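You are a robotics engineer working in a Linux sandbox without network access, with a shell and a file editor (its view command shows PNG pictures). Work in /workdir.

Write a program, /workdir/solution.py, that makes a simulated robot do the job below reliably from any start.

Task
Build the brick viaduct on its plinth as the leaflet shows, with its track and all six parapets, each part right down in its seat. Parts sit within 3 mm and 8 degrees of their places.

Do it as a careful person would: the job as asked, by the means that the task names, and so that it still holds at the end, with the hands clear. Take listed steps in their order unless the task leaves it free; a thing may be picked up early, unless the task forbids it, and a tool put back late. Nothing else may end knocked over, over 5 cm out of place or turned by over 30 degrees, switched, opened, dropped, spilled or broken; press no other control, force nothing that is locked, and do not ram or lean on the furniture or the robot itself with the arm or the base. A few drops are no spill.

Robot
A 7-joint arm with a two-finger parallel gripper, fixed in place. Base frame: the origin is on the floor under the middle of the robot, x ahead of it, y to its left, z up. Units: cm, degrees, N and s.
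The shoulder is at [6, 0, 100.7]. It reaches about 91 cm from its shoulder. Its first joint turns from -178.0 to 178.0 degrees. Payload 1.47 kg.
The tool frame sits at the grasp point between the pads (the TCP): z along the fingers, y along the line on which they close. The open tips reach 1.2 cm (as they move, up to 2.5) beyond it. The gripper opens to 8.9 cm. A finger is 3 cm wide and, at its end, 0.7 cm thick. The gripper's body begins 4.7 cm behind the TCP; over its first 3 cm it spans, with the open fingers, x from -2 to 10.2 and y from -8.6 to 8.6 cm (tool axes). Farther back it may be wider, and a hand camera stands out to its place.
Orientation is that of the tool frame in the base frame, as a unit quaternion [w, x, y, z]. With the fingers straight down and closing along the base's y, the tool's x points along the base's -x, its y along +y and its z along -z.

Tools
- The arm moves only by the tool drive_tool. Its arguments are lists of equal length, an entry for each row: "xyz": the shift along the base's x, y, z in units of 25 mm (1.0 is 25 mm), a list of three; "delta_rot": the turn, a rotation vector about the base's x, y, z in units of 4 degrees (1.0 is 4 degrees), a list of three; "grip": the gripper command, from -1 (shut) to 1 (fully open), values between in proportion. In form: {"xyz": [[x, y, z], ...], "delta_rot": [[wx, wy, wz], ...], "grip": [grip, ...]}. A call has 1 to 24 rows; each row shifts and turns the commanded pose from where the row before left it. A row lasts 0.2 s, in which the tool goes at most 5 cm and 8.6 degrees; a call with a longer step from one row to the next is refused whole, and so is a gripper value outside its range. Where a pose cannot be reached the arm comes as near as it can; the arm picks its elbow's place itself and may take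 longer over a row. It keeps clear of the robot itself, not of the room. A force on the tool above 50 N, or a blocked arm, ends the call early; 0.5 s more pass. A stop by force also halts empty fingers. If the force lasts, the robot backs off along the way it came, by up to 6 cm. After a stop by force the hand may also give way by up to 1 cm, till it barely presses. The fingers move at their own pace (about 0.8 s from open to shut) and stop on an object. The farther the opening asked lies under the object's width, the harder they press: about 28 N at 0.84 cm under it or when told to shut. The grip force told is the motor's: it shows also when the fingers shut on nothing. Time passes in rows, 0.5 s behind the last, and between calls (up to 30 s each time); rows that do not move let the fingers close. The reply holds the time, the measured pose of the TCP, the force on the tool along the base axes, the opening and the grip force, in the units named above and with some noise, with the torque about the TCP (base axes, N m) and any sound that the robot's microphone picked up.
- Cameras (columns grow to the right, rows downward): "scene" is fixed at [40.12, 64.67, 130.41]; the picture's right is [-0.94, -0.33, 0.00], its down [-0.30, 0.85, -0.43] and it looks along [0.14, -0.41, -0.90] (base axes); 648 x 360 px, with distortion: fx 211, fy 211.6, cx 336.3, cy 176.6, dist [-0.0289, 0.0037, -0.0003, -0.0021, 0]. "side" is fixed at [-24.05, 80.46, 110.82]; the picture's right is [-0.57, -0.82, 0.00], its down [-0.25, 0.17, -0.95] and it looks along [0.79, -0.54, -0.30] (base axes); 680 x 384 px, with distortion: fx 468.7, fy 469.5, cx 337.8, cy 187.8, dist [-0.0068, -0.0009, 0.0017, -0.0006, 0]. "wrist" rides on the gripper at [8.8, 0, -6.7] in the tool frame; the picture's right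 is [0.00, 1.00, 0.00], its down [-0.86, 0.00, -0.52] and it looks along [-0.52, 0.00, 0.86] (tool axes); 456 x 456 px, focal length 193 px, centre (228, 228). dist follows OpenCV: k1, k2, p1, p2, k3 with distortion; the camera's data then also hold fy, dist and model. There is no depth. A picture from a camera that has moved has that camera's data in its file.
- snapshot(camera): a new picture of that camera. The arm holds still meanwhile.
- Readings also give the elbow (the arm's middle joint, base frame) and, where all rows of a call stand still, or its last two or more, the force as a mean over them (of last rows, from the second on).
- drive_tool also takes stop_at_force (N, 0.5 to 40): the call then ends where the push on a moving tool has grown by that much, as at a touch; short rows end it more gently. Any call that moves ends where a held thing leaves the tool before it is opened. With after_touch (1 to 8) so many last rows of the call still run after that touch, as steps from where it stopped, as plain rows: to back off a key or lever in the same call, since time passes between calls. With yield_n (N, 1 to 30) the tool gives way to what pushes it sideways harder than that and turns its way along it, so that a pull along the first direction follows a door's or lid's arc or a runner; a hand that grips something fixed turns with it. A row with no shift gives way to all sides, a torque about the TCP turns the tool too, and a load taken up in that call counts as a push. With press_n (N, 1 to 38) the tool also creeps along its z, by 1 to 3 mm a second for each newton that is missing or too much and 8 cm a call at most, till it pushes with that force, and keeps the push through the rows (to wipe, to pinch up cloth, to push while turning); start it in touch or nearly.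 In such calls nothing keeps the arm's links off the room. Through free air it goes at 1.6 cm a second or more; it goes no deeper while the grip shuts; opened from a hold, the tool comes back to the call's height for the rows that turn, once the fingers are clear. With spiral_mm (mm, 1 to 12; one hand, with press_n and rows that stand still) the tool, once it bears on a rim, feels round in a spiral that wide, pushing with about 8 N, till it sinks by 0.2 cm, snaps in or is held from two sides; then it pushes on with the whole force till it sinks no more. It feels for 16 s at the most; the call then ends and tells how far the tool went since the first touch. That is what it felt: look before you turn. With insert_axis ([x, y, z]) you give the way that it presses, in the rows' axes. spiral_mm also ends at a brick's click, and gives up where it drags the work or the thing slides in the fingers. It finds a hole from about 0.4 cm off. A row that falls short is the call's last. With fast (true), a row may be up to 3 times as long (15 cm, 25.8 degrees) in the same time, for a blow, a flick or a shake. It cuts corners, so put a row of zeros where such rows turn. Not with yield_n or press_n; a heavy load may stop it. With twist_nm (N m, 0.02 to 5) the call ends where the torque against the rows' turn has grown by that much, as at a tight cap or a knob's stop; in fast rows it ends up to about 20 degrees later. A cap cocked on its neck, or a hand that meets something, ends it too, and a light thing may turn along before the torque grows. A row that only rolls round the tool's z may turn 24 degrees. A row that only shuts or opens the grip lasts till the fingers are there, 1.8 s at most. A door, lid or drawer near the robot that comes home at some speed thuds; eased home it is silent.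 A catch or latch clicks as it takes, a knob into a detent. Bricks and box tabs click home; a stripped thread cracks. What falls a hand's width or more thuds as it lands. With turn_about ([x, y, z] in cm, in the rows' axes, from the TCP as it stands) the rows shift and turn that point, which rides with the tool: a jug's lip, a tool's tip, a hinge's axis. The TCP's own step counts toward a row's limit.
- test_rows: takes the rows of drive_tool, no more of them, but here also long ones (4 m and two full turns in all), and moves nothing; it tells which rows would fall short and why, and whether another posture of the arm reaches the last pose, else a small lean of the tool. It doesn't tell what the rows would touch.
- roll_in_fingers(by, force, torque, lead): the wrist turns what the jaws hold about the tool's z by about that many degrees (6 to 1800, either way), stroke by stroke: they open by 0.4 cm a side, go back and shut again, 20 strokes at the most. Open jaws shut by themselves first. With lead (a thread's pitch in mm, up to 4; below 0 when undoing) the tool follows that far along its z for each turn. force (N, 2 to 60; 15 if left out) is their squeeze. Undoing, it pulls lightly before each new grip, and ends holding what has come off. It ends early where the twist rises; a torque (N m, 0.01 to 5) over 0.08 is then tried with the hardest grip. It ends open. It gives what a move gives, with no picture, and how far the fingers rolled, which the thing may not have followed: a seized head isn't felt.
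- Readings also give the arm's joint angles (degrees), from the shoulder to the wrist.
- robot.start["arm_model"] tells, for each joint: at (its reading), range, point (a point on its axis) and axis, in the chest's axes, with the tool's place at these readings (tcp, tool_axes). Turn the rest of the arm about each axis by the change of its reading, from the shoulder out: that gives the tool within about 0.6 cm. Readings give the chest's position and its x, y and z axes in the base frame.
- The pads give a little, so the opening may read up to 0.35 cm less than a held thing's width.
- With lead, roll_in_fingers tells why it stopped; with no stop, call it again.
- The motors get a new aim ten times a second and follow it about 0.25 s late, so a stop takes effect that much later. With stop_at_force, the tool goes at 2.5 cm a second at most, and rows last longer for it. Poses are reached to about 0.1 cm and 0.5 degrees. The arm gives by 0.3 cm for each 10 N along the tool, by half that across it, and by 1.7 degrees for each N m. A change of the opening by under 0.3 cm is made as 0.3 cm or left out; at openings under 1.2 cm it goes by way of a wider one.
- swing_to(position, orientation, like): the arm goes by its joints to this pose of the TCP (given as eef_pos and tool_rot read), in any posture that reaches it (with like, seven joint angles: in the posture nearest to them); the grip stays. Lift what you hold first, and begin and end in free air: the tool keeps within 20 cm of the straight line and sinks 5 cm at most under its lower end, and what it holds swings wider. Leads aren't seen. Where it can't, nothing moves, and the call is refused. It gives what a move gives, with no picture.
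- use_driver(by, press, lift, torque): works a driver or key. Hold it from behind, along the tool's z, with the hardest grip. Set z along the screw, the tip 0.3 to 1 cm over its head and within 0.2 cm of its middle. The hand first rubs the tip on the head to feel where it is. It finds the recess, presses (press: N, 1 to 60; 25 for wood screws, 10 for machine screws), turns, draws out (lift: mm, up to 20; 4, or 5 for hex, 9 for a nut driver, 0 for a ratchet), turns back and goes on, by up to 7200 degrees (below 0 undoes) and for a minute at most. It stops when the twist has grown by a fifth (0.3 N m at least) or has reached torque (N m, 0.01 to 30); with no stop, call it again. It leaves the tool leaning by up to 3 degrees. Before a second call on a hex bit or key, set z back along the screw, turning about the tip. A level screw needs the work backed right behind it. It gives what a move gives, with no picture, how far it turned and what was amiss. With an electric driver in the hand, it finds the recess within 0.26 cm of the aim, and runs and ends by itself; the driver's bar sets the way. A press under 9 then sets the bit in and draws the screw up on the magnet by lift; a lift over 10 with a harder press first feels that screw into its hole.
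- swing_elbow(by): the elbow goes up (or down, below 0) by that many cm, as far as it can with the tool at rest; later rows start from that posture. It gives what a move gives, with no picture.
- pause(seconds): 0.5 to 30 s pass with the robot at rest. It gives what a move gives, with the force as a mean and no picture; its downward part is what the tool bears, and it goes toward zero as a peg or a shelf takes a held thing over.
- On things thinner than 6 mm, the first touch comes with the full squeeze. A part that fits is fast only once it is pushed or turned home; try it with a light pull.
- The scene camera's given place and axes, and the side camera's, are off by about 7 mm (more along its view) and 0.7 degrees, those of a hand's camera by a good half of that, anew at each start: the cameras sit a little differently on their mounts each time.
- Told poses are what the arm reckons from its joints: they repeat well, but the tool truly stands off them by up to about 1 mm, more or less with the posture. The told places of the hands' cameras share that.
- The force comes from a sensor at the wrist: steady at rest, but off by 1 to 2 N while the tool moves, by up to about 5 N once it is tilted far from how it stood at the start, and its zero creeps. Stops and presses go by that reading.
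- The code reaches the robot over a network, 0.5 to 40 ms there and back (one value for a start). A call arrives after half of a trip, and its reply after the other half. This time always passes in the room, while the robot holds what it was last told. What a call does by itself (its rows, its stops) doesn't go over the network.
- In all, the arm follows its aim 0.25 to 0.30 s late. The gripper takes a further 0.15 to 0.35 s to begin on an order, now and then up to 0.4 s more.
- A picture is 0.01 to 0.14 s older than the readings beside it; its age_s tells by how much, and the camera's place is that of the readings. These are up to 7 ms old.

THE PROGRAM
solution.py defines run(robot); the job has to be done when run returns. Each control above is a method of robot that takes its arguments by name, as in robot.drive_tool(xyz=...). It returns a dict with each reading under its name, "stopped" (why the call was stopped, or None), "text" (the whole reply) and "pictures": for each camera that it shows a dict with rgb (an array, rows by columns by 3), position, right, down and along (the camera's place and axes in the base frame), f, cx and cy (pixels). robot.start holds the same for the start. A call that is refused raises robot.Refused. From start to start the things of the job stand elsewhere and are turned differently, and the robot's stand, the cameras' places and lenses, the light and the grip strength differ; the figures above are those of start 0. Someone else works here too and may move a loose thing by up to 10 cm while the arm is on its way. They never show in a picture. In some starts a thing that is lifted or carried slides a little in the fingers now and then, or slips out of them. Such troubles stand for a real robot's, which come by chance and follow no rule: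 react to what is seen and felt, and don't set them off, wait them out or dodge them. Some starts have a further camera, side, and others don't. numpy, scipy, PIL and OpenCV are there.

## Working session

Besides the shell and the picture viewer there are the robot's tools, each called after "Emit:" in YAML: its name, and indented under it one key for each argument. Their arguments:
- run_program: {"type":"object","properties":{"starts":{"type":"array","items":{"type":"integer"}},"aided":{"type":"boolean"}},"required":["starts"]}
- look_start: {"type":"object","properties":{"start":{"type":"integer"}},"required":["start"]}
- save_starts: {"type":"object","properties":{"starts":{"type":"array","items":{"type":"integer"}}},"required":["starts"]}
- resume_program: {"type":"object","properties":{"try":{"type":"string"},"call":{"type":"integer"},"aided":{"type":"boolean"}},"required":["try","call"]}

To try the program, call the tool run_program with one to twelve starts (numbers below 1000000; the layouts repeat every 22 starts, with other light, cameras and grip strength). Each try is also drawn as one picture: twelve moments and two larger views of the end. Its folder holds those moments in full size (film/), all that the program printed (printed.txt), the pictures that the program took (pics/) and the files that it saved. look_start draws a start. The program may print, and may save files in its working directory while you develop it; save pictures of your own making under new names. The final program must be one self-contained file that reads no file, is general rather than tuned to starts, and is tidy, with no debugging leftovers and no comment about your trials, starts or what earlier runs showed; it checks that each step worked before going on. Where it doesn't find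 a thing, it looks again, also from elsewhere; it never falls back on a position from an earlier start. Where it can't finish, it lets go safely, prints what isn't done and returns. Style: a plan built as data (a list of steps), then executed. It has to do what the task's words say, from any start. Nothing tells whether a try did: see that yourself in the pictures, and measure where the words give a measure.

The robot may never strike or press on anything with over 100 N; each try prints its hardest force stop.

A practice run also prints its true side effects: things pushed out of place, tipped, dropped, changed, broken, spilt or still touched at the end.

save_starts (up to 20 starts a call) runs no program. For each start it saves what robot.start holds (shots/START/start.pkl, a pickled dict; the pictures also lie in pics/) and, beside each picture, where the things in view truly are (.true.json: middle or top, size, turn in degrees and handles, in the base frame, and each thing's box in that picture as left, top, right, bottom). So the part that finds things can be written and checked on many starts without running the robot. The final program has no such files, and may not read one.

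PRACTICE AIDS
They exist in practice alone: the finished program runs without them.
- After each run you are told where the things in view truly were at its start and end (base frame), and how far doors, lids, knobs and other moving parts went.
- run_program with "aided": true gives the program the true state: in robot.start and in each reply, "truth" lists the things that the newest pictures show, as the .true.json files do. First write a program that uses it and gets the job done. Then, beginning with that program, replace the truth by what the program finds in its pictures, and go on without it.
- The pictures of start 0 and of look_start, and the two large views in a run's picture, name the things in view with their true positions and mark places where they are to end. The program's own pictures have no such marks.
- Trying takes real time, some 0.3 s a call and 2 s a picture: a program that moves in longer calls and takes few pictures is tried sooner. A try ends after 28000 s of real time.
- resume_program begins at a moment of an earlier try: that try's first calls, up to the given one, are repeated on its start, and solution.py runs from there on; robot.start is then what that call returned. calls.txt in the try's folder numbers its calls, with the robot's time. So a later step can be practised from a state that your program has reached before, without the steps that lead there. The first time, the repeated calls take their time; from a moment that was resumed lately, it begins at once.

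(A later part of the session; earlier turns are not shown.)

```bash
cd /workdir; cat src/h_plan.py
```

```text
# ------------------------------------------------------------------------------ choosing a grasp

Grasp = namedtuple("Grasp", "pose width square cost")
Transfer = namedtuple("Transfer", "body grasp opening goal seats cost")
Drag = namedtuple("Drag", "body tool move")
STAND_OFF = 4.0
WIDEST = 7.5


def quarter_turns(kind, up):
    """The axes of a part that can come to point up instead of this one, by a quarter turn in the fingers."""
    return [sign * np.cross(axis, up) for axis in np.eye(3)[SHAPES[kind].size < WIDEST] if axis @ up == 0
            for sign in (1, -1)]


@functools.cache
def turns_to_upright(kind, *up):
    reached, turns = [np.array(up)], 0
    while not any(direction[2] == 1 for direction in reached):
        reached, turns = [after for before in reached for after in quarter_turns(kind, before)], turns + 1
    return turns


def up_axis(body, leave_out=None):
    """The part's own axis, with its sign, that points up the most."""
    up = body.pose[2, :3] * (np.arange(3) != leave_out)
    return np.sign(up) * (np.arange(3) == np.abs(up).argmax())


def length_of(body):
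    """The part's longest side as it lies, as a vector."""
    axis = (body.shape.size * (1 - body.pose[2, :3] ** 2)).argmax()
    return body.pose[:3, axis] * body.shape.size[axis]


def pad_contact(shape, tool):
    """Where the pads of a tool at this pose in the part's frame meet it: ends along y, area and middle."""
    points, _, _, area = shape.fine_skin
    x, y, z = apply(invert(tool), points).T
    under = (np.abs(x) < 1.3) & (z < 0) & (z > -2.8)
    if under.sum() < 10:
        return 0.0, 0.0, 0.0, shape.middle
    low, high = y[under].min(), y[under].max()
    sides = under & (y < low + 0.06), under & (y > high - 0.06)
    return low, high, area * min(side.sum() for side in sides), sum(points[side].mean(0) for side in sides) / 2


def grasps_along(shape, axis, up, approach, closing, offsets):
    """Grasps across one axis, over the face that looks along up, at several places and depths."""
    across = np.eye(3)[axis]
    along, sideways = np.cross(across, up), np.cross(closing, approach)
    height, length = shape.size @ np.abs(up), shape.size @ np.abs(along)
    skew = np.degrees(np.arccos(min(abs(closing @ across), 1)))
    deepest = height - min(0.2, 0.25 * height)
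    depths = {min(depth, deepest) for depth in ((0.65, 0.85, 1.1, 1.5) if height < 3 else (1.4, 2.2, 3.2, 4.2))}
    for offset, depth in itertools.product(offsets, sorted(depths)):
        tip = shape.middle + up * (height / 2 - depth + 1.5 * abs(sideways @ up))
        tip += along * (offset * length + (approach @ along) * min(1.2, depth / 2))
        tool = frame(np.column_stack([sideways, closing, approach]), tip)
        low, high, area, middle = pad_contact(shape, tool)
        if area > 0.08 if skew < 1 else np.ptp(pad_contact(shape, tool @ shift(0, 0, -0.15))[:2]) > 0.95 * shape.size[axis]:
            tool = tool @ shift(0, (low + high) / 2, -tip_reach(min(high - low, OPEN)))
            cost = 0.35 * abs((middle - shape.middle) @ along) + 0.7 * (axis != 1)
            cost += 0.8 / depth + (0.7 / np.sqrt(area) if skew < 1 else 1 + (skew / 18) ** 2 + 5 * (height < 1))
            yield from (Grasp(tool @ spin(Z, side), high - low, skew < 1, cost) for side in (0, 180))


def skew_turns(across, outward):
    """Tool orientations that lean away from the robot: straight outward, or about a level closing line near across."""
    for tilt, roll in itertools.product((0, 7, 15, 25, 35, 45), range(0, 180, 12)):
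        yield spin(np.cross(outward, Z), tilt) @ spin(Z, roll) @ spin(X, 180)
    for yaw, tilt in itertools.product((-26, -14, 14, 26), (-32, -20, 20, 32)):
        turn = spin(Z, np.degrees(np.arctan2(across[1], across[0])) + 90 + yaw) @ spin(X, 180) @ spin(Y, tilt)
        if turn[:3, 2] @ outward > 0.1:
            yield turn


def grasps_of(body, outward=None):
    """Ways to hold a part, as tool poses in its frame.

    Square grasps lie flat on two faces. Given the way out from the robot, skew ones are added,
    which keep the tool upright or lean it outward whichever way the part lies.
    """
    grasps = []
    for axis in np.flatnonzero(body.shape.size < WIDEST):
        across = np.eye(3)[axis]
        for quarter, tilt in itertools.product(range(0, 360, 90), (0, 10, -10, 20, -20, 32, -32, 44, -44)):
            up = apply(spin(across, quarter), np.roll(across, 1)).round()
            approach = apply(spin(across, tilt), -up)
            if abs(body.pose[2, axis]) < 0.72 and body.pose[2, :3] @ approach < -0.3:
                grasps += grasps_along(body.shape, axis, up, approach, across, (0, 0.18, -0.18, 0.33, -0.33))
        for turn in skew_turns(body.pose[:3, axis], outward) if outward is not None else ():
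            _, closing, approach = (invert(body.pose) @ turn)[:3, :3].T
            if 0.66 < abs(closing[axis]) < 0.995:
                grasps += grasps_along(body.shape, axis, up_axis(body, axis), approach, closing, (0, 0.25, -0.25))
    return grasps


def slant_cost(tool):
    return (tilt_of(-tool[:3, 2]) / 35) ** 2


def way_in(tool):
    """Poses that the hand passes on its way to a grasp and away from it."""
    way = [tool @ shift(0, 0, -back) for back in (0, STAND_OFF / 2, STAND_OFF)]
    return np.array(way + [shift(0, 0, rise) @ pose for pose in (way[0], way[-1]) for rise in (3, 7)])


def rights(transfer):
    """Whether a transfer brings its part nearer to upright."""
    before, after = (up_axis(transfer.body.at(pose)) for pose in (transfer.body.pose, transfer.goal))
    return turns_to_upright(transfer.body.kind, *after) < turns_to_upright(transfer.body.kind, *before)


class Planner:
    """Chooses how to take a part and where to put it: in its seat if it can, else nearer to that."""

    def __init__(self, world, heeds_loose=True):
        self.world, self.arm, self.heeds_loose = world, world.hand.arm, heeds_loose
        self.failed = []

    def obstacles(self, body):
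        return self.world.obstacles(without=[body] if self.heeds_loose else self.world.loose)

    def bearing(self, pose):
        return unit((pose[:3, 3] - self.arm.points[0]) * (1, 1, 0))

    def reach(self, point):
        return np.linalg.norm((point - self.arm.points[0])[:2])

    def reach_cost(self, tool, obstacles, lift):
        """The cost of a pose and of the ways to it and from it, or None."""
        angles = self.arm.solve(tool)
        if angles is None or any(self.arm.solve(pose, angles) is None
                                 for pose in (tool @ shift(0, 0, -STAND_OFF), shift(0, 0, lift) @ tool)):
            return None
        return self.arm.strain(angles) if clearance(self.arm.forearm(angles), obstacles) > 1 else None

    def room(self, tool, width, obstacles, sides):
        """The widest of the openings that leaves the hand room on its way in, and a cost for tightness."""
        if clearance(solids(hand_boxes(max(width + 2 * sides[-1], 1.3), width), tool), obstacles, 0.2) < 0.1:
            return None, None
        way = way_in(tool)
        for side in sides:
            opening = max(width + 2 * side, 1.3)
            gap = clearance(solids(hand_boxes(opening, width), way), obstacles, 0.5)
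            if gap > 0.1 and opening < OPEN:
                return opening, 1.5 * (0.5 - gap) + 0.8 * (sides[0] - side)
        return None, None

    def picks(self, body, grasps, obstacles, extra_cost=lambda grasp: 0):
        """The grasps that can be had on the part as it lies, cheapest first, with opening and cost."""
        own, beyond_reach = body.solids(), set()
        costs = [grasp.cost + slant_cost(body.pose @ grasp.pose) + extra_cost(grasp) for grasp in grasps]
        for index in np.argsort(costs):
            if np.isinf(costs[index]):
                return
            grasp = grasps[index]
            tool = body.pose @ grasp.pose
            if (spot := tuple(np.round(np.r_[tool[:3, 3] / 0.7, 10 * tool[:3, :2].ravel()]))) in beyond_reach:
                continue
            opening, tightness = self.room(tool, grasp.width, obstacles, (0.9, 0.6, 0.35))
            if not opening or clearance(solids(hand_boxes(grasp.width + 0.4 if grasp.square else opening), tool), own) < 0.1:
                continue
            if (strain := self.reach_cost(tool, obstacles, 5)) is not None:
                again = sum(np.abs(tool - pose).max() < 0.6 for pose in self.failed)
                yield grasp, opening, costs[index], tightness + strain + 1.5 * again
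            else:
                beyond_reach.add(spot)

    def to_seat(self, body, seat, proud):
        """The best transfer of a part into its seat, where it may be let go that much proud."""
        obstacles, best = self.obstacles(body), None
        goals = [way.pose for way in body.at(seat).ways_round()]

        def at_seat(grasp):
            tool = seat @ grasp.pose
            return slant_cost(tool) if grasp.square and tilt_of(-tool[:3, 2]) < 40 else np.inf

        for grasp, opening, base, extra in self.picks(body, grasps_of(body), obstacles, at_seat):
            if best and base > best.cost:
                break
            for goal in goals:
                tool = shift(0, 0, proud) @ goal @ grasp.pose
                release, tightness = self.room(tool, grasp.width, obstacles, (0.4,))
                if release and (strain := self.reach_cost(tool, obstacles, 7)) is not None:
                    roll = np.linalg.norm(turn_between(body.pose, goal)) / 400
                    if not best or base + extra + tightness + strain + roll < best.cost:
                        best = Transfer(body, grasp, opening, goal, True, base + extra + tightness + strain + roll)
        return best

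    def free_spots(self, body, avoid=()):
        """Roomy places on the board at a handy reach, clear of the points to avoid."""
        obstacles, spots = self.obstacles(body)[len(SURROUNDINGS):], []
        for x, y in itertools.product(range(-39, 40, 3), np.arange(-17, 9, 2.5)):
            place = self.world.site @ shift(x, y, 0)
            gaps = [clearance(solids(np.array([[(-0.1, -0.1, low), (0.1, 0.1, 15)]]), place), obstacles, enough)
                    for low, enough in ((0.1, 8), (3, 14))]
            if gaps[0] > 3 and all(np.linalg.norm((place[:3, 3] - point)[:2]) > 15 for point in avoid):
                rim = max(6 - min(BOARD_X[1] - abs(x), y - BOARD_Y[0], BOARD_Y[1] - y), 0)
                way = np.linalg.norm(place[:3, 3] - body.middle)
                spots.append((abs(self.reach(place[:3, 3]) - 52) / 4 - sum(gaps) + way / 40 + 2 * rim, place))
        chosen = []
        for _, place in sorted(spots, key=lambda spot: spot[0]):
            if len(chosen) < 12 and all(np.linalg.norm((place - other)[:3, 3]) > 5.5 for other in chosen):
                chosen.append(place)
        return chosen

    def rests(self, body, grasp):
        """The ways to stand a part held so, cheapest first; one that is not nearer to upright is dear."""
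        now = turns_to_upright(body.kind, *up_axis(body))
        hand = apply(grasp.pose, box_corners(hand_boxes(grasp.width + 1.2, grasp.width))) - body.shape.middle
        ways = [(9 * (now > 0) + 1.5, frame(body.pose[:3, :3]))]
        for up in np.vstack([np.eye(3), -np.eye(3)]):
            if (turns_to_upright(body.kind, *up) < max(now, 1) and up @ grasp.pose[:3, 2] < -0.25
                    and (hand @ up).min() > 0.1 - body.shape.size @ np.abs(up) / 2):
                ways.append((0, aligning(up, Z)))
        return sorted(((cost + 0.6 * slant_cost(turn @ grasp.pose), turn) for cost, turn in ways), key=lambda way: way[0])

    def can_go_on(self, body, obstacles):
        """Whether a part that is stood so is upright, or can be taken for its next quarter turn."""
        up = up_axis(body)
        now = turns_to_upright(body.kind, *up)
        for after in quarter_turns(body.kind, up):
            across = np.cross(up, after)
            if turns_to_upright(body.kind, *after) < now:
                tip = body.shape.middle + (up + after) * (body.shape.size / 2 - 0.3)
                tool = body.pose @ frame(np.column_stack([unit(up - after), across, -unit(up + after)]), tip)
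                width = body.shape.size @ np.abs(across)
                for pose in (tool @ spin(Z, side) @ shift(0, 0, -tip_reach(width)) for side in (0, 180)):
                    if self.room(pose, width, obstacles, (0.6,))[0] and self.reach_cost(pose, obstacles, 5) is not None:
                        return True
        return now == 0

    def overhang(self, body):
        """How far a thin part that stands on its end would reach past the board's long edges if it fell over."""
        thin, height = body.shape.size.argmin(), body.shape.size @ np.abs(up_axis(body))
        if height < 10 * body.shape.size[thin]:
            return 0
        ends = apply(invert(self.world.site), body.middle + np.outer((-1, 1), 1.3 * height * body.pose[:3, thin]))
        return max(BOARD_Y[0] - ends[:, 1].min(), ends[:, 1].max() - BOARD_Y[1], 0)

    def place_for(self, body, grasp, spots, limit=np.inf):
        """The cost and the pose of the best place on the board for a part held so, or None."""
        obstacles, best = self.obstacles(body), None
        for (base, turn), (rank, spot), yaw in itertools.product(
                self.rests(body, grasp), enumerate(spots), range(0, 360, 30)):
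            if base + 0.2 * rank > limit - 0.3:
                continue
            stood = body.at(spot @ spin(Z, yaw) @ turn @ shift(-body.shape.middle))
            stood = stood.at(shift(0, 0, spot[2, 3] - stood.bottom) @ stood.pose)
            if self.elbow_room(stood, obstacles) < 1.5:
                continue
            tool = stood.pose @ grasp.pose
            release, tightness = self.room(tool, grasp.width, obstacles, (0.6,))
            if release and (strain := self.reach_cost(tool, obstacles, 4)) is not None:
                cost = base + 0.2 * rank + tightness + strain + 0.5 * abs(self.bearing(tool) @ tool[:3, 1])
                cost += self.overhang(stood)
                if cost < limit:
                    cost += 4 * (not self.can_go_on(stood, obstacles)) + 0.3 * RANDOM.random()
                if cost < limit:
                    limit, best = cost, (cost, stood.pose)
        return best

    def to_board(self, body, avoid=()):
        """The best transfer to a free place on the board."""
        spots, best, tried = self.free_spots(body, avoid), None, Counter()
        for grasp, opening, base, extra in self.picks(body, grasps_of(body, self.bearing(body.pose)), self.obstacles(body),
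                                                      lambda grasp: self.rests(body, grasp)[0][0]):
            if (best and base > best.cost - 0.5) or tried.total() > 30:
                break
            if tried[turn := tuple(grasp.pose[:3, :3].round(1).ravel())] < 2:
                tried[turn] += 1
                taking = base + extra - self.rests(body, grasp)[0][0]
                if place := self.place_for(body, grasp, spots, best.cost - taking if best else np.inf):
                    best = Transfer(body, grasp, opening, place[1], False, taking + place[0])
        return best

    def laid_flat(self, body):
        """The part set flat on the board or on the table, or None if it would lie across an edge."""
        x, y, _ = apply(invert(self.world.site) @ body.pose, box_corners(body.shape.hull)).T
        on_board = (np.abs(x) < BOARD_X[1]) & (y > BOARD_Y[0]) & (y < BOARD_Y[1])
        if on_board.any() != on_board.all() or y.min() < TABLE_FRONT + 0.8 or np.abs(x).max() > 54:
            return None
        return levelled(body, self.world.site[2, 3] - BOARD_THICKNESS * (not on_board.all()))

    def elbow_room(self, body, obstacles):
        """How much free ground a part would have round it if it lay flat where it is, up to 4 cm."""
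        if (flat := self.laid_flat(body)) is None:
            return -np.inf
        on_board = flat.bottom > self.world.site[2, 3] - 0.1
        return clearance(flat.hull(), np.delete(obstacles, [0, 1] if on_board else [1], 0), 4) - 3 * (not on_board)

    def pushers(self, point, length):
        """Poses of the shut hand with its lowest spot at the point, square to a length; upright ones first."""
        tips = box_corners(finger_boxes(0)[:2]).reshape(-1, 3)
        heading = np.degrees(np.arctan2(length[1], length[0]))
        leans = [np.eye(4)] + [spin(apply(spin(Z, heading + way), X), tilt)
                               for tilt in (20, 38) for way in range(0, 360, 90)]
        for lean, roll in itertools.product(leans, (0, 180, 90, 270)):
            turn = lean @ spin(Z, heading + roll) @ spin(X, 180)
            points = apply(turn, tips)
            yield shift(point - points[points[:, 2] < points[:, 2].min() + 0.2].mean(0)) @ turn

    def can_push(self, obstacles, *poses):
        return (clearance(solids(hand_boxes(0), poses), obstacles, 0.1) > 0.05
                and self.reach_cost(poses[-1], obstacles, 4) is not None)

    def slides(self, body, obstacles):
        """The straight moves that are open to a part and better its place, the best first."""
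        def free(move):
            return clearance(body.at(shift(move + 0.2 * Z) @ body.pose).hull(), obstacles, 0.0)

        def cost(move):
            moved = body.at(shift(move) @ body.pose)
            return 0.3 * max(self.reach(moved.middle) - 64, 0) - self.elbow_room(moved, obstacles)

        options, jammed, now = [], free(0 * Z) - 0.05, cost(0 * Z)
        for heading in range(0, 360, 15):
            direction = apply(spin(Z, heading), self.world.site[:3, 0])
            for move in itertools.takewhile(lambda move: free(move) > jammed, np.outer(np.arange(1.5, 30, 1.5), direction)):
                if cost(move) < now - 0.3:
                    options.append((cost(move) + 0.06 * np.linalg.norm(move) + 0.3 * RANDOM.random(), move))
        moves = []
        for _, move in sorted(options, key=lambda option: option[0]):
            if len(moves) < 16 and all(np.linalg.norm(move - other) > 2 for other in moves):
                moves.append(move)
        return moves

    def to_shove(self, body):
        """A push from behind the upper end of a part that leans lengthwise, to make it drop flat."""
        length = length_of(body)
        if abs(unit(length)[2]) < 0.07:
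            return None
        length *= -np.sign(length[2])
        ahead, obstacles = unit(length * (1, 1, 0)), self.world.obstacles()
        corners = apply(body.pose, box_corners(body.shape.hull))
        end = corners[(corners - body.middle) @ length < 0]
        for back in (1.5, 2.3):
            for tool in self.pushers(np.r_[end[:, :2].mean(0), end[:, 2].min() + 0.35] - back * ahead, length):
                move = (back + 2) * ahead
                if (self.can_push(obstacles, shift(0, 0, 8) @ tool, shift(0, 0, 3) @ tool, tool)
                        and self.can_push(self.obstacles(body), *between(tool, shift(move) @ tool, 2.0))):
                    return Drag(body, tool, move)
        return None

    def to_drag(self, body):
        """A drag with the shut hand that takes a hemmed-in part to where it can be grasped, or nearer to that."""
        if shove := self.to_shove(body):
            return shove
        obstacles, length, fallback = self.obstacles(body), length_of(body), None
        top = body.middle + Z * (body.shape.size @ np.abs(up_axis(body))) / 2
        tools = [tool for offset in (0, 0.35, -0.35) for tool in self.pushers(top + offset * length, length)
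                 if self.can_push(obstacles, shift(0, 0, 8) @ tool, shift(0, 0, 3) @ tool, tool)]
        grasps = grasps_of(levelled(body, 0))
        for move in self.slides(body, obstacles) if tools else ():
            for tool in tools:
                if self.can_push(obstacles, *between(tool, shift(move) @ tool, 2.0)):
                    if any(self.picks(self.laid_flat(body.at(shift(move) @ body.pose)), grasps, obstacles)):
                        return Drag(body, tool, move)
                    fallback = fallback or Drag(body, tool, move)
                    break
        return fallback

    def aside(self, body, avoid):
        """A move that takes a part out of the way."""
        return self.to_board(body, avoid) or self.to_drag(body)

    def unblock(self, body, seat, proud, liftable):
        """A move for a loose neighbour that is in the way of the transfer that the part needs, or None."""
        alone = Planner(self.world, heeds_loose=False)
        wish = alone.to_seat(body, seat, proud) or alone.to_board(body)
        if wish is None or (liftable and not wish.seats and not rights(wish)):
            return None
        ways = [way_in(pose @ wish.grasp.pose) for pose in [body.pose] * (not (liftable and wish.seats)) + [wish.goal] * wish.seats]
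        swept = solids(hand_boxes(wish.opening, wish.grasp.width), np.concatenate(ways))
        for other in sorted(self.world.loose, key=lambda other: clearance(swept, other.hull())):
            if other is not body and clearance(swept, other.hull()) < 0.2:
                if move := self.aside(other, [body.middle, seat[:3, 3]]):
                    return move
        return None

    def easiest(self, kind, seat, proud):
        """The loose part of that kind to take next."""
        def effort(body):
            direct = self.to_seat(body, seat, proud)
            return direct.cost if direct else 20 + self.reach(body.middle) + 30 * sum(
                np.linalg.norm(pose[:3, 3] - body.middle) < 5 for pose in self.failed)
        return min((body for body in self.world.loose if body.kind == kind), key=effort)

    def choose(self, body, seat, proud):
        """Straight into the seat; else a stop on the board, a neighbour out of the way, or a drag."""
        direct = self.to_seat(body, seat, proud)
        if direct and direct.cost < 6:
            return direct
        staged = self.to_board(body)
        if direct:
            return staged if staged and staged.cost + 4 < direct.cost else direct
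        if staged and rights(staged):
            return staged
        return self.unblock(body, seat, proud, staged is not None) or staged or self.to_drag(body)
```

```bash
cd /workdir; cat src/i_build.py
```

```text
# ------------------------------------------------------------------------------------ the plan

Step = namedtuple("Step", "name kind place rests_on beside")
SPANS = {"left": -9.0, "middle": 0.0, "right": 9.0}
LEGS = ["left abutment", "left pier", "right pier", "right abutment"]

PLAN = [
    Step("left abutment", "abutment", shift(-14.5, 0, 1.4), [], []),
    Step("right abutment", "abutment", shift(14.5, 0, 1.4) @ spin(Z, 180), [], []),
    Step("left pier", "pier", shift(-4.5, 0, 1.4), [], []),
    Step("right pier", "pier", shift(4.5, 0, 1.4), [], []),
    *(Step(f"{span} arch", "arch", shift(x, 0, 7.55), LEGS[i:i + 2], []) for i, (span, x) in enumerate(SPANS.items())),
    Step("middle deck", "deck", shift(0, 0, 11.95), ["middle arch"], []),
    Step("left deck", "deck", shift(-9.04, 0, 11.95), ["left arch"], ["middle deck"]),
    Step("right deck", "deck", shift(9.04, 0, 11.95), ["right arch"], ["middle deck"]),
    Step("left track", "track", shift(-6.8, 0, 12.9), ["left deck", "middle deck"], []),
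    Step("right track", "track", shift(6.8, 0, 12.9), ["right deck", "middle deck"], ["left track"]),
    *(Step(f"{side} {span} parapet", "parapet", shift(x, y, 12.75), [f"{span} deck"], [])
      for side, y in (("far", 2.3), ("near", -2.3)) for span, x in SPANS.items()),
]
PLACES = {step.name: step.place for step in PLAN}

# Offsets to try, in turn, when a part lands on its seat's rim or on a neighbour's end.
ALONG_FIRST = [(0, 0), (0, 0), (-0.15, 0), (0.15, 0), (0, 0.12), (0, -0.12), (-0.3, 0), (0.3, 0), (0, 0.24), (0, -0.24)]
ACROSS_FIRST = [(0, 0), (0, 0), (0, 0.12), (0, -0.12), (0.15, 0), (-0.15, 0), (0, 0.24), (0, -0.24)]
END_PROBES = np.array([(0, 0), (0, 0), (0.13, 0), (-0.13, 0), (0.26, 0), (-0.26, 0)])

# Per kind: the height over its seat from which it is lined up, how proud the fingers may have to let it go,
# how high it stands on the seat's rim, the height above which it has landed on a neighbour's end instead,
# the rim probes, whether it is swept off the rim between the open fingers, and where along it it is pressed home.
Fit = namedtuple("Fit", "hover proud rim end_stop probes swept presses")
FITS = {
    "abutment": Fit(1.8, 0, 0.7, np.inf, ALONG_FIRST, False, (-0.5,)),
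    "pier": Fit(1.8, 0, 0.7, np.inf, ALONG_FIRST, False, (0,)),
    "arch": Fit(6.2, 0, 0.6, np.inf, ALONG_FIRST, False, (0,)),
    "deck": Fit(2.0, 0, 0.4, 0.6, ACROSS_FIRST, False, (0,)),
    "track": Fit(2.0, 0.25, 0.38, 0.47, ACROSS_FIRST, True, (-4.5, 4.5)),
    "parapet": Fit(2.4, 0, 0.38, 0.8, ACROSS_FIRST, False, (-2.6, 2.6)),
}
DOWN = 0.15
TRIES_PER_STEP = 20
ROUNDS = 3


# --------------------------------------------------------------------------------- doing the job

class Builder:
    def __init__(self, robot):
        self.hand = Hand(robot)
        self.world = World(self.hand, PLAN)
        self.planner = Planner(self.world)
        self.stands_proud, self.shaken = False, set()

    def seat_of(self, step, view=None):
        """Where the step's part belongs, going by its neighbours, as seen in this view if one is given."""
        world, seats = self.world, []
        guides = [(world.seated[name], PLACES[name]) for name in step.rests_on + step.beside if name in world.seated]
        for guide, place in guides or [(Body(PLINTH, world.site), np.eye(4))]:
            if view:
                others = [body for body in world.fixed() + [self.hand.load] if body.distance(guide) > 1e-6]
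                guide = fit_edges(guide, [view], others, (0.1, 0.1, 0.005, 0.02, 0.02, 0.4), radii=(2.5, 2, 1.5))[0]
            seats += [pose @ invert(place) @ step.place for pose in (guide.pose, guide.pose @ spin(Z, 180))
                      if pose[:3, 0] @ (world.site @ place)[:3, 0] > 0]
        seat = world.site @ step.place
        move = np.mean([(other - seat)[:3, 3] for other in seats], 0) * (0.8, 0.8, 0)
        return shift(move) @ seat @ spin(Z, np.mean([turn_between(seat, other)[2] for other in seats]))

    def check_hold(self, view, skew=False):
        """Finds how the held part sits in the fingers: it may have slid down or swivelled between the pads."""
        hand, world = self.hand, self.world
        load, axes = hand.held.at(view.tool @ hand.held.pose), view.tool[:3, :3]
        known = world.fixed() + world.loose
        evidence = Evidence([view], world.site, world.palette, known, grounded=False)
        pads, down = apply(view.tool, 2 * Z), axes[2, 1] * axes[:, 1] - Z
        poses = np.array([[shift(drop * down) @ about(pads, spin(axes[:, 1], swivel)) @ load.pose
                           for drop in np.arange(0, 2.5, 0.15)] for swivel in range(-12, 13, 3)])
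        scores = evidence.score(load, poses.reshape(-1, 4, 4)).reshape(poses.shape[:2])
        starts = [(load, (0.12, 0.06, 0.05, 0.3, 0.5, 0.4), 0.1)]
        starts += [(load.at(poses[row, scores[row].argmax()]), (0.1, 0.06, 0.12, 0.3, 1.5, 0.4), -0.045 * abs(row - 4))
                   for row in {4, *np.argsort(-scores.max(1))[:3]}]
        starts += [(start, (0.5, 0.2, 0.5, 6, 8, 6), 0.07)
                   for start in ([load, evidence.search(load, reach=0.5, rounds=9)] if skew else [])]
        fits = []
        for start, slack, bonus in starts:
            seen, support = fit_edges(start, [view], known, slack, axes, (2.5, 2, 1.5, 1.5))
            fits.append((support + bonus + 0.3 * evidence.quality(seen)[0], support, seen))
        _, support, seen = max(fits, key=lambda fit: fit[0])
        if DEBUG: DEBUG('hold', hand.held, load.at(invert(view.tool) @ seen.pose), [round(f[0],2) for f in fits]+[support])
        if support > 0.4:
            hand.held = seen.at(invert(view.tool) @ seen.pose)

    def sight(self, body):
        """A last look at a part from where the hand is about to go down on it."""
        view = self.hand.look(self.world.mount)
        others = self.world.fixed() + [other for other in self.world.loose if other is not body]
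        seen, support = fit_edges(body, [view], others, (0.15, 0.15, 0.02, 0.3, 0.3, 1), radii=(3, 2, 1.5))
        if DEBUG: DEBUG('sight', body, seen, support)
        if support < 0.4 and len(view.edges_of(body, others)[0]) > 25:
            raise Setback(f"a {body.kind} is not where it was", body)
        return seen if support > 0.5 else body

    def take(self, transfer):
        hand, world, grasp = self.hand, self.world, transfer.grasp
        self.planner.failed.append(transfer.body.pose @ grasp.pose)
        hand.grip(transfer.opening)
        hand.travel(transfer.body.pose @ grasp.pose @ shift(0, 0, -STAND_OFF), world.obstacles())
        body = self.sight(transfer.body)
        tool = body.pose @ grasp.pose
        hand.centre_on(tool @ shift(0, 0, -STAND_OFF))
        end, thin = hand.aim @ shift(0, 0, STAND_OFF), body.middle[2] - body.bottom < 0.5
        if hand.drive(shift(0, 0, 0.4 * thin) @ end, step=0.4, touch=5):
            if np.linalg.norm((hand.pose - tool)[:3, 3]) > 0.3:
                raise Setback(f"the fingers met something on the way to a {body.kind}", transfer.body)
            hand.drive(hand.aim @ shift(0, 0, -0.12))
        elif thin:
            body = self.gauge(body, end, world.obstacles(without=[transfer.body]))
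        least = grasp.width if grasp.square else body.shape.size[np.abs(grasp.pose[:3, 1]).argmax()]
        hand.grip(least - 1.3)
        width = hand.reading["width"]
        if not max(least - 0.45, 0.25) < width < grasp.width + 0.3 or hand.reading["grip_force"] < 8:
            raise Setback(f"the fingers missed a {body.kind}", transfer.body)
        held = invert(hand.pose) @ body.pose
        if grasp.square or width < least + 0.03:
            closing = held[:3, np.abs(held[1, :3]).argmax()]
            held = about(apply(held, body.shape.middle), aligning(closing * np.sign(closing[1]), Y)) @ held
            held[1, 3] -= np.mean(pad_contact(body.shape, invert(held) @ shift(0, 0, tip_reach(width)))[:2])
        world.loose.remove(transfer.body)
        hand.held = body.at(held)
        if hand.nudge(0, 0, 1.5, step=0.4, touch=20):
            world.loose.append(self.let_go(0.4))
            raise Setback(f"a {body.kind} does not come free", world.loose[-1])
        self.planner.failed.pop()

    def gauge(self, body, tool, obstacles):
        """Brings the open fingers to a thin part at a height that is taken from the ground beside it."""
        hand, rise = self.hand, 0.0
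        if clearance(hand.solids(shift(0, 0, -1.2) @ tool), obstacles) < 0:
            rise = hand.feel(obstacles)
            if DEBUG: DEBUG('gauge', round(rise, 2))
        rise = rise if abs(rise) < 0.4 else 0.0
        hand.drive(shift(0, 0, rise) @ tool, step=0.4)
        return body.at(shift(0, 0, rise) @ body.pose)

    def let_go(self, side, sweep=False):
        """Opens a little and draws back; returns the part where it was left.

        With sweep, the open fingers first push it to and fro, so that it drops off its seat's rim.
        """
        hand = self.hand
        body = hand.load
        hand.grip(max(hand.reading["width"] + 0.1 + 2 * side, 1.3))
        if sweep:
            low = shift(0, 0, -0.2) @ hand.aim
            hand.drive(*(low @ shift(0, y, 0) for y in (0, side + 0.22, -side - 0.2, side + 0.05, 0)), step=0.15)
        hand.drive(hand.aim @ shift(0, 0, -STAND_OFF), step=1.0)
        return body

    def put_down_here(self):
        """Lowers the held part onto whatever is under it, and lets go."""
        self.hand.feel(self.world.obstacles(), beyond=3.0)
        self.world.loose.append(self.let_go(0.6))

    def stand(self, wish=None, skew=False):
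        """Stands the held part on the board, at the wished place if it can, and looks how it has come to rest."""
        hand, world = self.hand, self.world
        hand.drive(*(pose for pose, _ in hand.arm.rise(hand.aim, hand.angles, hand.aim[2, 3] + 2)))
        self.check_hold(hand.look(world.mount), skew)
        grasp = Grasp(invert(hand.held.pose), hand.reading["width"], True, 0)
        spots = self.planner.free_spots(hand.load)
        if wish is not None:
            spots.insert(0, shift(*(wish.middle - world.site[:3, 3]) * (1, 1, 0)) @ world.site)
        place = self.planner.place_for(hand.load, grasp, spots)
        if place is None:
            self.put_down_here()
            raise Setback("there is no good place to put a part down", world.loose[-1])
        goal = place[1]
        hand.travel(shift(0, 0, 3) @ goal @ invert(hand.held.pose), world.obstacles())
        self.check_hold(hand.look(world.mount))
        hand.drive(shift(0, 0, 2.5) @ goal @ invert(hand.held.pose), step=0.4, touch=3)
        rise = hand.feel(world.obstacles(), beyond=1.0)
        if DEBUG: DEBUG('stand', hand.load, round(rise, 2))
        body = self.let_go(0.6)
        world.loose.append(levelled(body, world.site[2, 3]))
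        world.inspect(world.loose[-1])

    def insert(self, step, goal):
        """Lines the held part up over its seat and lowers it, feeling round if it lands on the rim."""
        hand, world, fit = self.hand, self.world, FITS[step.kind]
        flip = spin(Z, 180 * (goal[:3, 0] @ self.seat_of(step)[:3, 0] < 0))
        hand.travel(shift(0, 0, fit.hover) @ goal @ invert(hand.held.pose), world.obstacles())
        rims, on_end = [], 0
        while len(rims) < len(fit.probes) and on_end < len(END_PROBES):
            view = hand.look(world.mount)
            self.check_hold(view)
            seat = self.seat_of(step, view)
            tool = seat @ shift(*END_PROBES[on_end] + fit.probes[len(rims)], 0) @ flip @ invert(hand.held.pose)
            hover = shift(0, 0, fit.hover) @ tool
            if np.linalg.norm(turn_between(hand.aim, tool)) > 15 or clearance(hand.solids(hover), world.obstacles()) < -0.3:
                break
            hand.centre_on(hover)
            gap = hand.sink_to(tool[2, 3])
            if DEBUG: DEBUG('insert', step, [on_end, len(rims)], gap, '', seat)
            sunk = gap < 0.6 * fit.rim or (len(rims) > 1 and gap < np.median(rims[-3:]) - 0.8 * fit.rim)
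            if sunk or (fit.swept and gap < fit.end_stop):
                return self.let_go(0.4, sweep=not sunk)
            if gap > fit.end_stop:
                on_end += 1
            else:
                rims.append(gap)
            hand.nudge(0, 0, hover[2, 3] - hand.aim[2, 3], step=1.0)
        raise Setback(f"the {step.name} does not go into its seat", part(step.kind, goal))

    def touch_top(self, body, along, obstacles):
        """Presses on a part with the shut fingers, which stay there; tells how much higher it is than thought."""
        hand = self.hand
        top = apply(body.pose, body.shape.hull[1] * Z + along * X)
        lengthwise = body.pose[:3, 0] * (1, 1, 0) * np.sign(body.pose[:3, 0] @ hand.aim[:3, 0])
        above = shift(top + (1.3 + tip_reach(0)) * Z) @ frame(np.column_stack(
            [unit(lengthwise), np.cross(-Z, unit(lengthwise)), -Z]))
        if np.linalg.norm(turn_between(hand.aim, above)) < 45 and np.linalg.norm((above - hand.aim)[:3, 3]) < 10:
            hand.drive(shift(0, 0, max(above[2, 3] - hand.aim[2, 3], 0)) @ hand.aim, above, step=2.0)
        else:
            hand.travel(above, obstacles)
        hand.grip(0)
        return hand.feel(obstacles)

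    def press(self, body, along, obstacles):
        """Presses a part down and, if it stands a little proud, rubs it to and fro till it sinks in."""
        hand = self.hand
        rise = self.touch_top(body, along, obstacles)
        if DOWN < rise < 0.9:
            if DEBUG: DEBUG('rub', round(rise, 2))
            rubs = [(0, 0), (0, 0.3), (0, -0.3), (0, 0), (0.3, 0), (-0.3, 0), (0, 0)]
            hand.drive(*(hand.aim @ shift(*rub, 0.12) for rub in rubs), step=0.15)
            hand.nudge(0, 0, 0.6)
            rise = hand.feel(obstacles)
        return rise

    def press_home(self, step, body):
        """Looks at a part in its seat and presses it; it counts as seated if it is right down."""
        hand, world = self.hand, self.world
        obstacles = np.concatenate([world.obstacles(), body.solids()])
        rises = [self.press(body, along, obstacles) for along in FITS[step.kind].presses]
        hand.nudge(0, 0, 3)
        if DEBUG: DEBUG('judge', step, body, 0, rises)
        if np.abs(rises).max() < DOWN:
            world.seated[step.name] = body
        return max(np.mean(rises), 0)

    def verify(self, step, body):
        """Makes sure that a part in its seat is right down; if not, it counts as loose."""
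        hand, world = self.hand, self.world
        body = levelled(body, (world.site @ step.place)[2, 3])
        body, _ = fit_edges(body, [hand.look(world.mount)], world.fixed(), (0.1, 0.1, 0.005, 0.02, 0.02, 0.5),
                            radii=(2.5, 2, 1.5))
        rise = self.press_home(step, body)
        if step.name not in world.seated:
            world.loose.append(body.at(shift(0, 0, rise) @ body.pose))
            self.stands_proud = True
            raise Setback(f"the {step.name} is not down in its seat", world.loose[-1])

    def drag(self, body, tool, move):
        """Presses the shut fingers on a part and slides it along."""
        hand, world = self.hand, self.world
        hand.grip(0)
        hand.travel(shift(0, 0, 3) @ tool, world.obstacles())
        if np.isfinite(hand.feel(world.obstacles(), beyond=1.0)):
            hand.nudge(0, 0, -0.2)
            world.loose.remove(body)
            body = body.at(shift(hand.wipe(move, 6)) @ body.pose)
            world.loose.append(body)
        world.inspect(body)

    def carry_out(self, move, step):
        if isinstance(move, Drag):
            self.drag(*move)
            return
        self.take(move)
        if move.seats:
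            self.verify(step, self.insert(step, move.goal))
        else:
            self.stand(move.body.at(move.goal), skew=not move.grasp.square)

    def advance(self, step, attempt):
        """Moves one part: into the step's seat, or else to where that is easier."""
        world, planner, proud = self.world, self.planner, FITS[step.kind].proud
        seat = part(step.kind, self.seat_of(step))
        above = seat.at(shift(0, 0, 0.5) @ seat.pose).hull()
        in_the_way = [body for body in world.loose if clearance(body.solids(), above) < 0]
        if not in_the_way and step.kind in world.missing():
            self.press_home(step, seat)
            if step.name in world.seated:
                return
        if not in_the_way and not any(body.kind == step.kind for body in world.loose):
            raise Setback(f"no {step.kind} is in sight")
        body = in_the_way[0] if in_the_way else planner.easiest(step.kind, seat.pose, proud)
        pressed, self.stands_proud = self.stands_proud, False
        if (body.kind == step.kind and not pressed and tilt_of(body.pose[:3, 2]) < 7
                and min(map(body.distance, seat.ways_round())) < 0.9):
            world.loose.remove(body)
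            self.verify(step, body)
            return
        if body.pose[2, 2] < 0.9999 and body not in world.fresh and not (body := world.inspect(body, 50 * attempt)):
            return
        move = planner.choose(body, seat.pose, proud) if body.kind == step.kind else planner.aside(body, [seat.middle])
        if DEBUG: DEBUG('plan', step, body, move)
        if move is None:
            planner.failed.append(shift(body.middle))
            raise Setback(f"the {body.kind} can be neither grasped nor pushed", body)
        self.carry_out(move, step)

    def recover(self, setback, attempt):
        """Frees the hand, and looks for whatever has gone astray."""
        hand, world = self.hand, self.world
        if hand.held is not None:
            self.stand()
        else:
            hand.grip(max(hand.reading["width"] + 1.2 * (hand.reading["grip_force"] > 5), hand.order))
            with contextlib.suppress(Setback):
                hand.drive(hand.aim @ shift(0, 0, -STAND_OFF), step=1.0)
        if setback.body is not None:
            if clearance(setback.body.hull(), solids(VIADUCT_ROOM, world.site)) < 0:
                self.shaken |= set(world.seated)
            world.inspect(setback.body, 50 * attempt)
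        if world.missing():
            world.survey(turn=25 * attempt)

    def carefully(self, action, attempt):
        """Does an action, and clears up after it if it goes wrong; tells whether it went well."""
        try:
            action()
            return True
        except Setback as first:
            setback = first
        for retry in range(3):
            print(setback)
            try:
                self.recover(setback, attempt + retry)
                break
            except Setback as further:
                setback = further
        if self.hand.held is not None:
            self.put_down_here()
        return False

    def check_over(self, attempt):
        """Looks the viaduct over, and presses once more what something may have fallen on."""
        world = self.world
        self.hand.grip(OPEN)
        world.look_over(turn=30 * attempt)
        for step in world.top_steps():
            if step.name in self.shaken:
                self.shaken.remove(step.name)
                self.verify(step, world.seated.pop(step.name))

    def explore(self):
        """Finds the board and the parts, from other viewpoints if that goes wrong."""
        for attempt in range(ROUNDS - 1):
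            try:
                return self.world.explore(turn=20 * attempt)
            except Setback as setback:
                print(setback)
                self.withdraw()
        return self.world.explore(turn=-20)

    def build(self):
        """Works through the plan, and again through whatever a check then finds amiss."""
        world, tries = self.world, Counter()
        self.explore()
        for attempt in range(ROUNDS):
            while step := next((step for step in world.open_steps() if tries[step.name] < TRIES_PER_STEP), None):
                self.carefully(lambda: self.advance(step, tries[step.name]), tries[step.name])
                tries[step.name] += 1
            if self.carefully(lambda: self.check_over(attempt), attempt) and not world.open_steps():
                return
            tries = Counter({name: min(count, TRIES_PER_STEP - 4) for name, count in tries.items()})

    def withdraw(self):
        """Lets go of whatever is held, and lifts the open hand clear."""
        hand = self.hand
        if hand.held is not None:
            self.put_down_here()
        hand.drive(*(pose for pose, _ in hand.arm.rise(hand.aim, hand.angles, hand.robot.start["eef_pos"][2])))
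        hand.grip(OPEN)


def run(robot):
    builder = Builder(robot)
    for action in (builder.build, builder.withdraw):
        try:
            action()
        except (Setback, robot.Refused) as trouble:
            print(f"given up: {trouble}")
    left = [step.name for step in PLAN if step.name not in builder.world.seated]
    print("not done: " + ", ".join(left) if left else "the viaduct is built")
```

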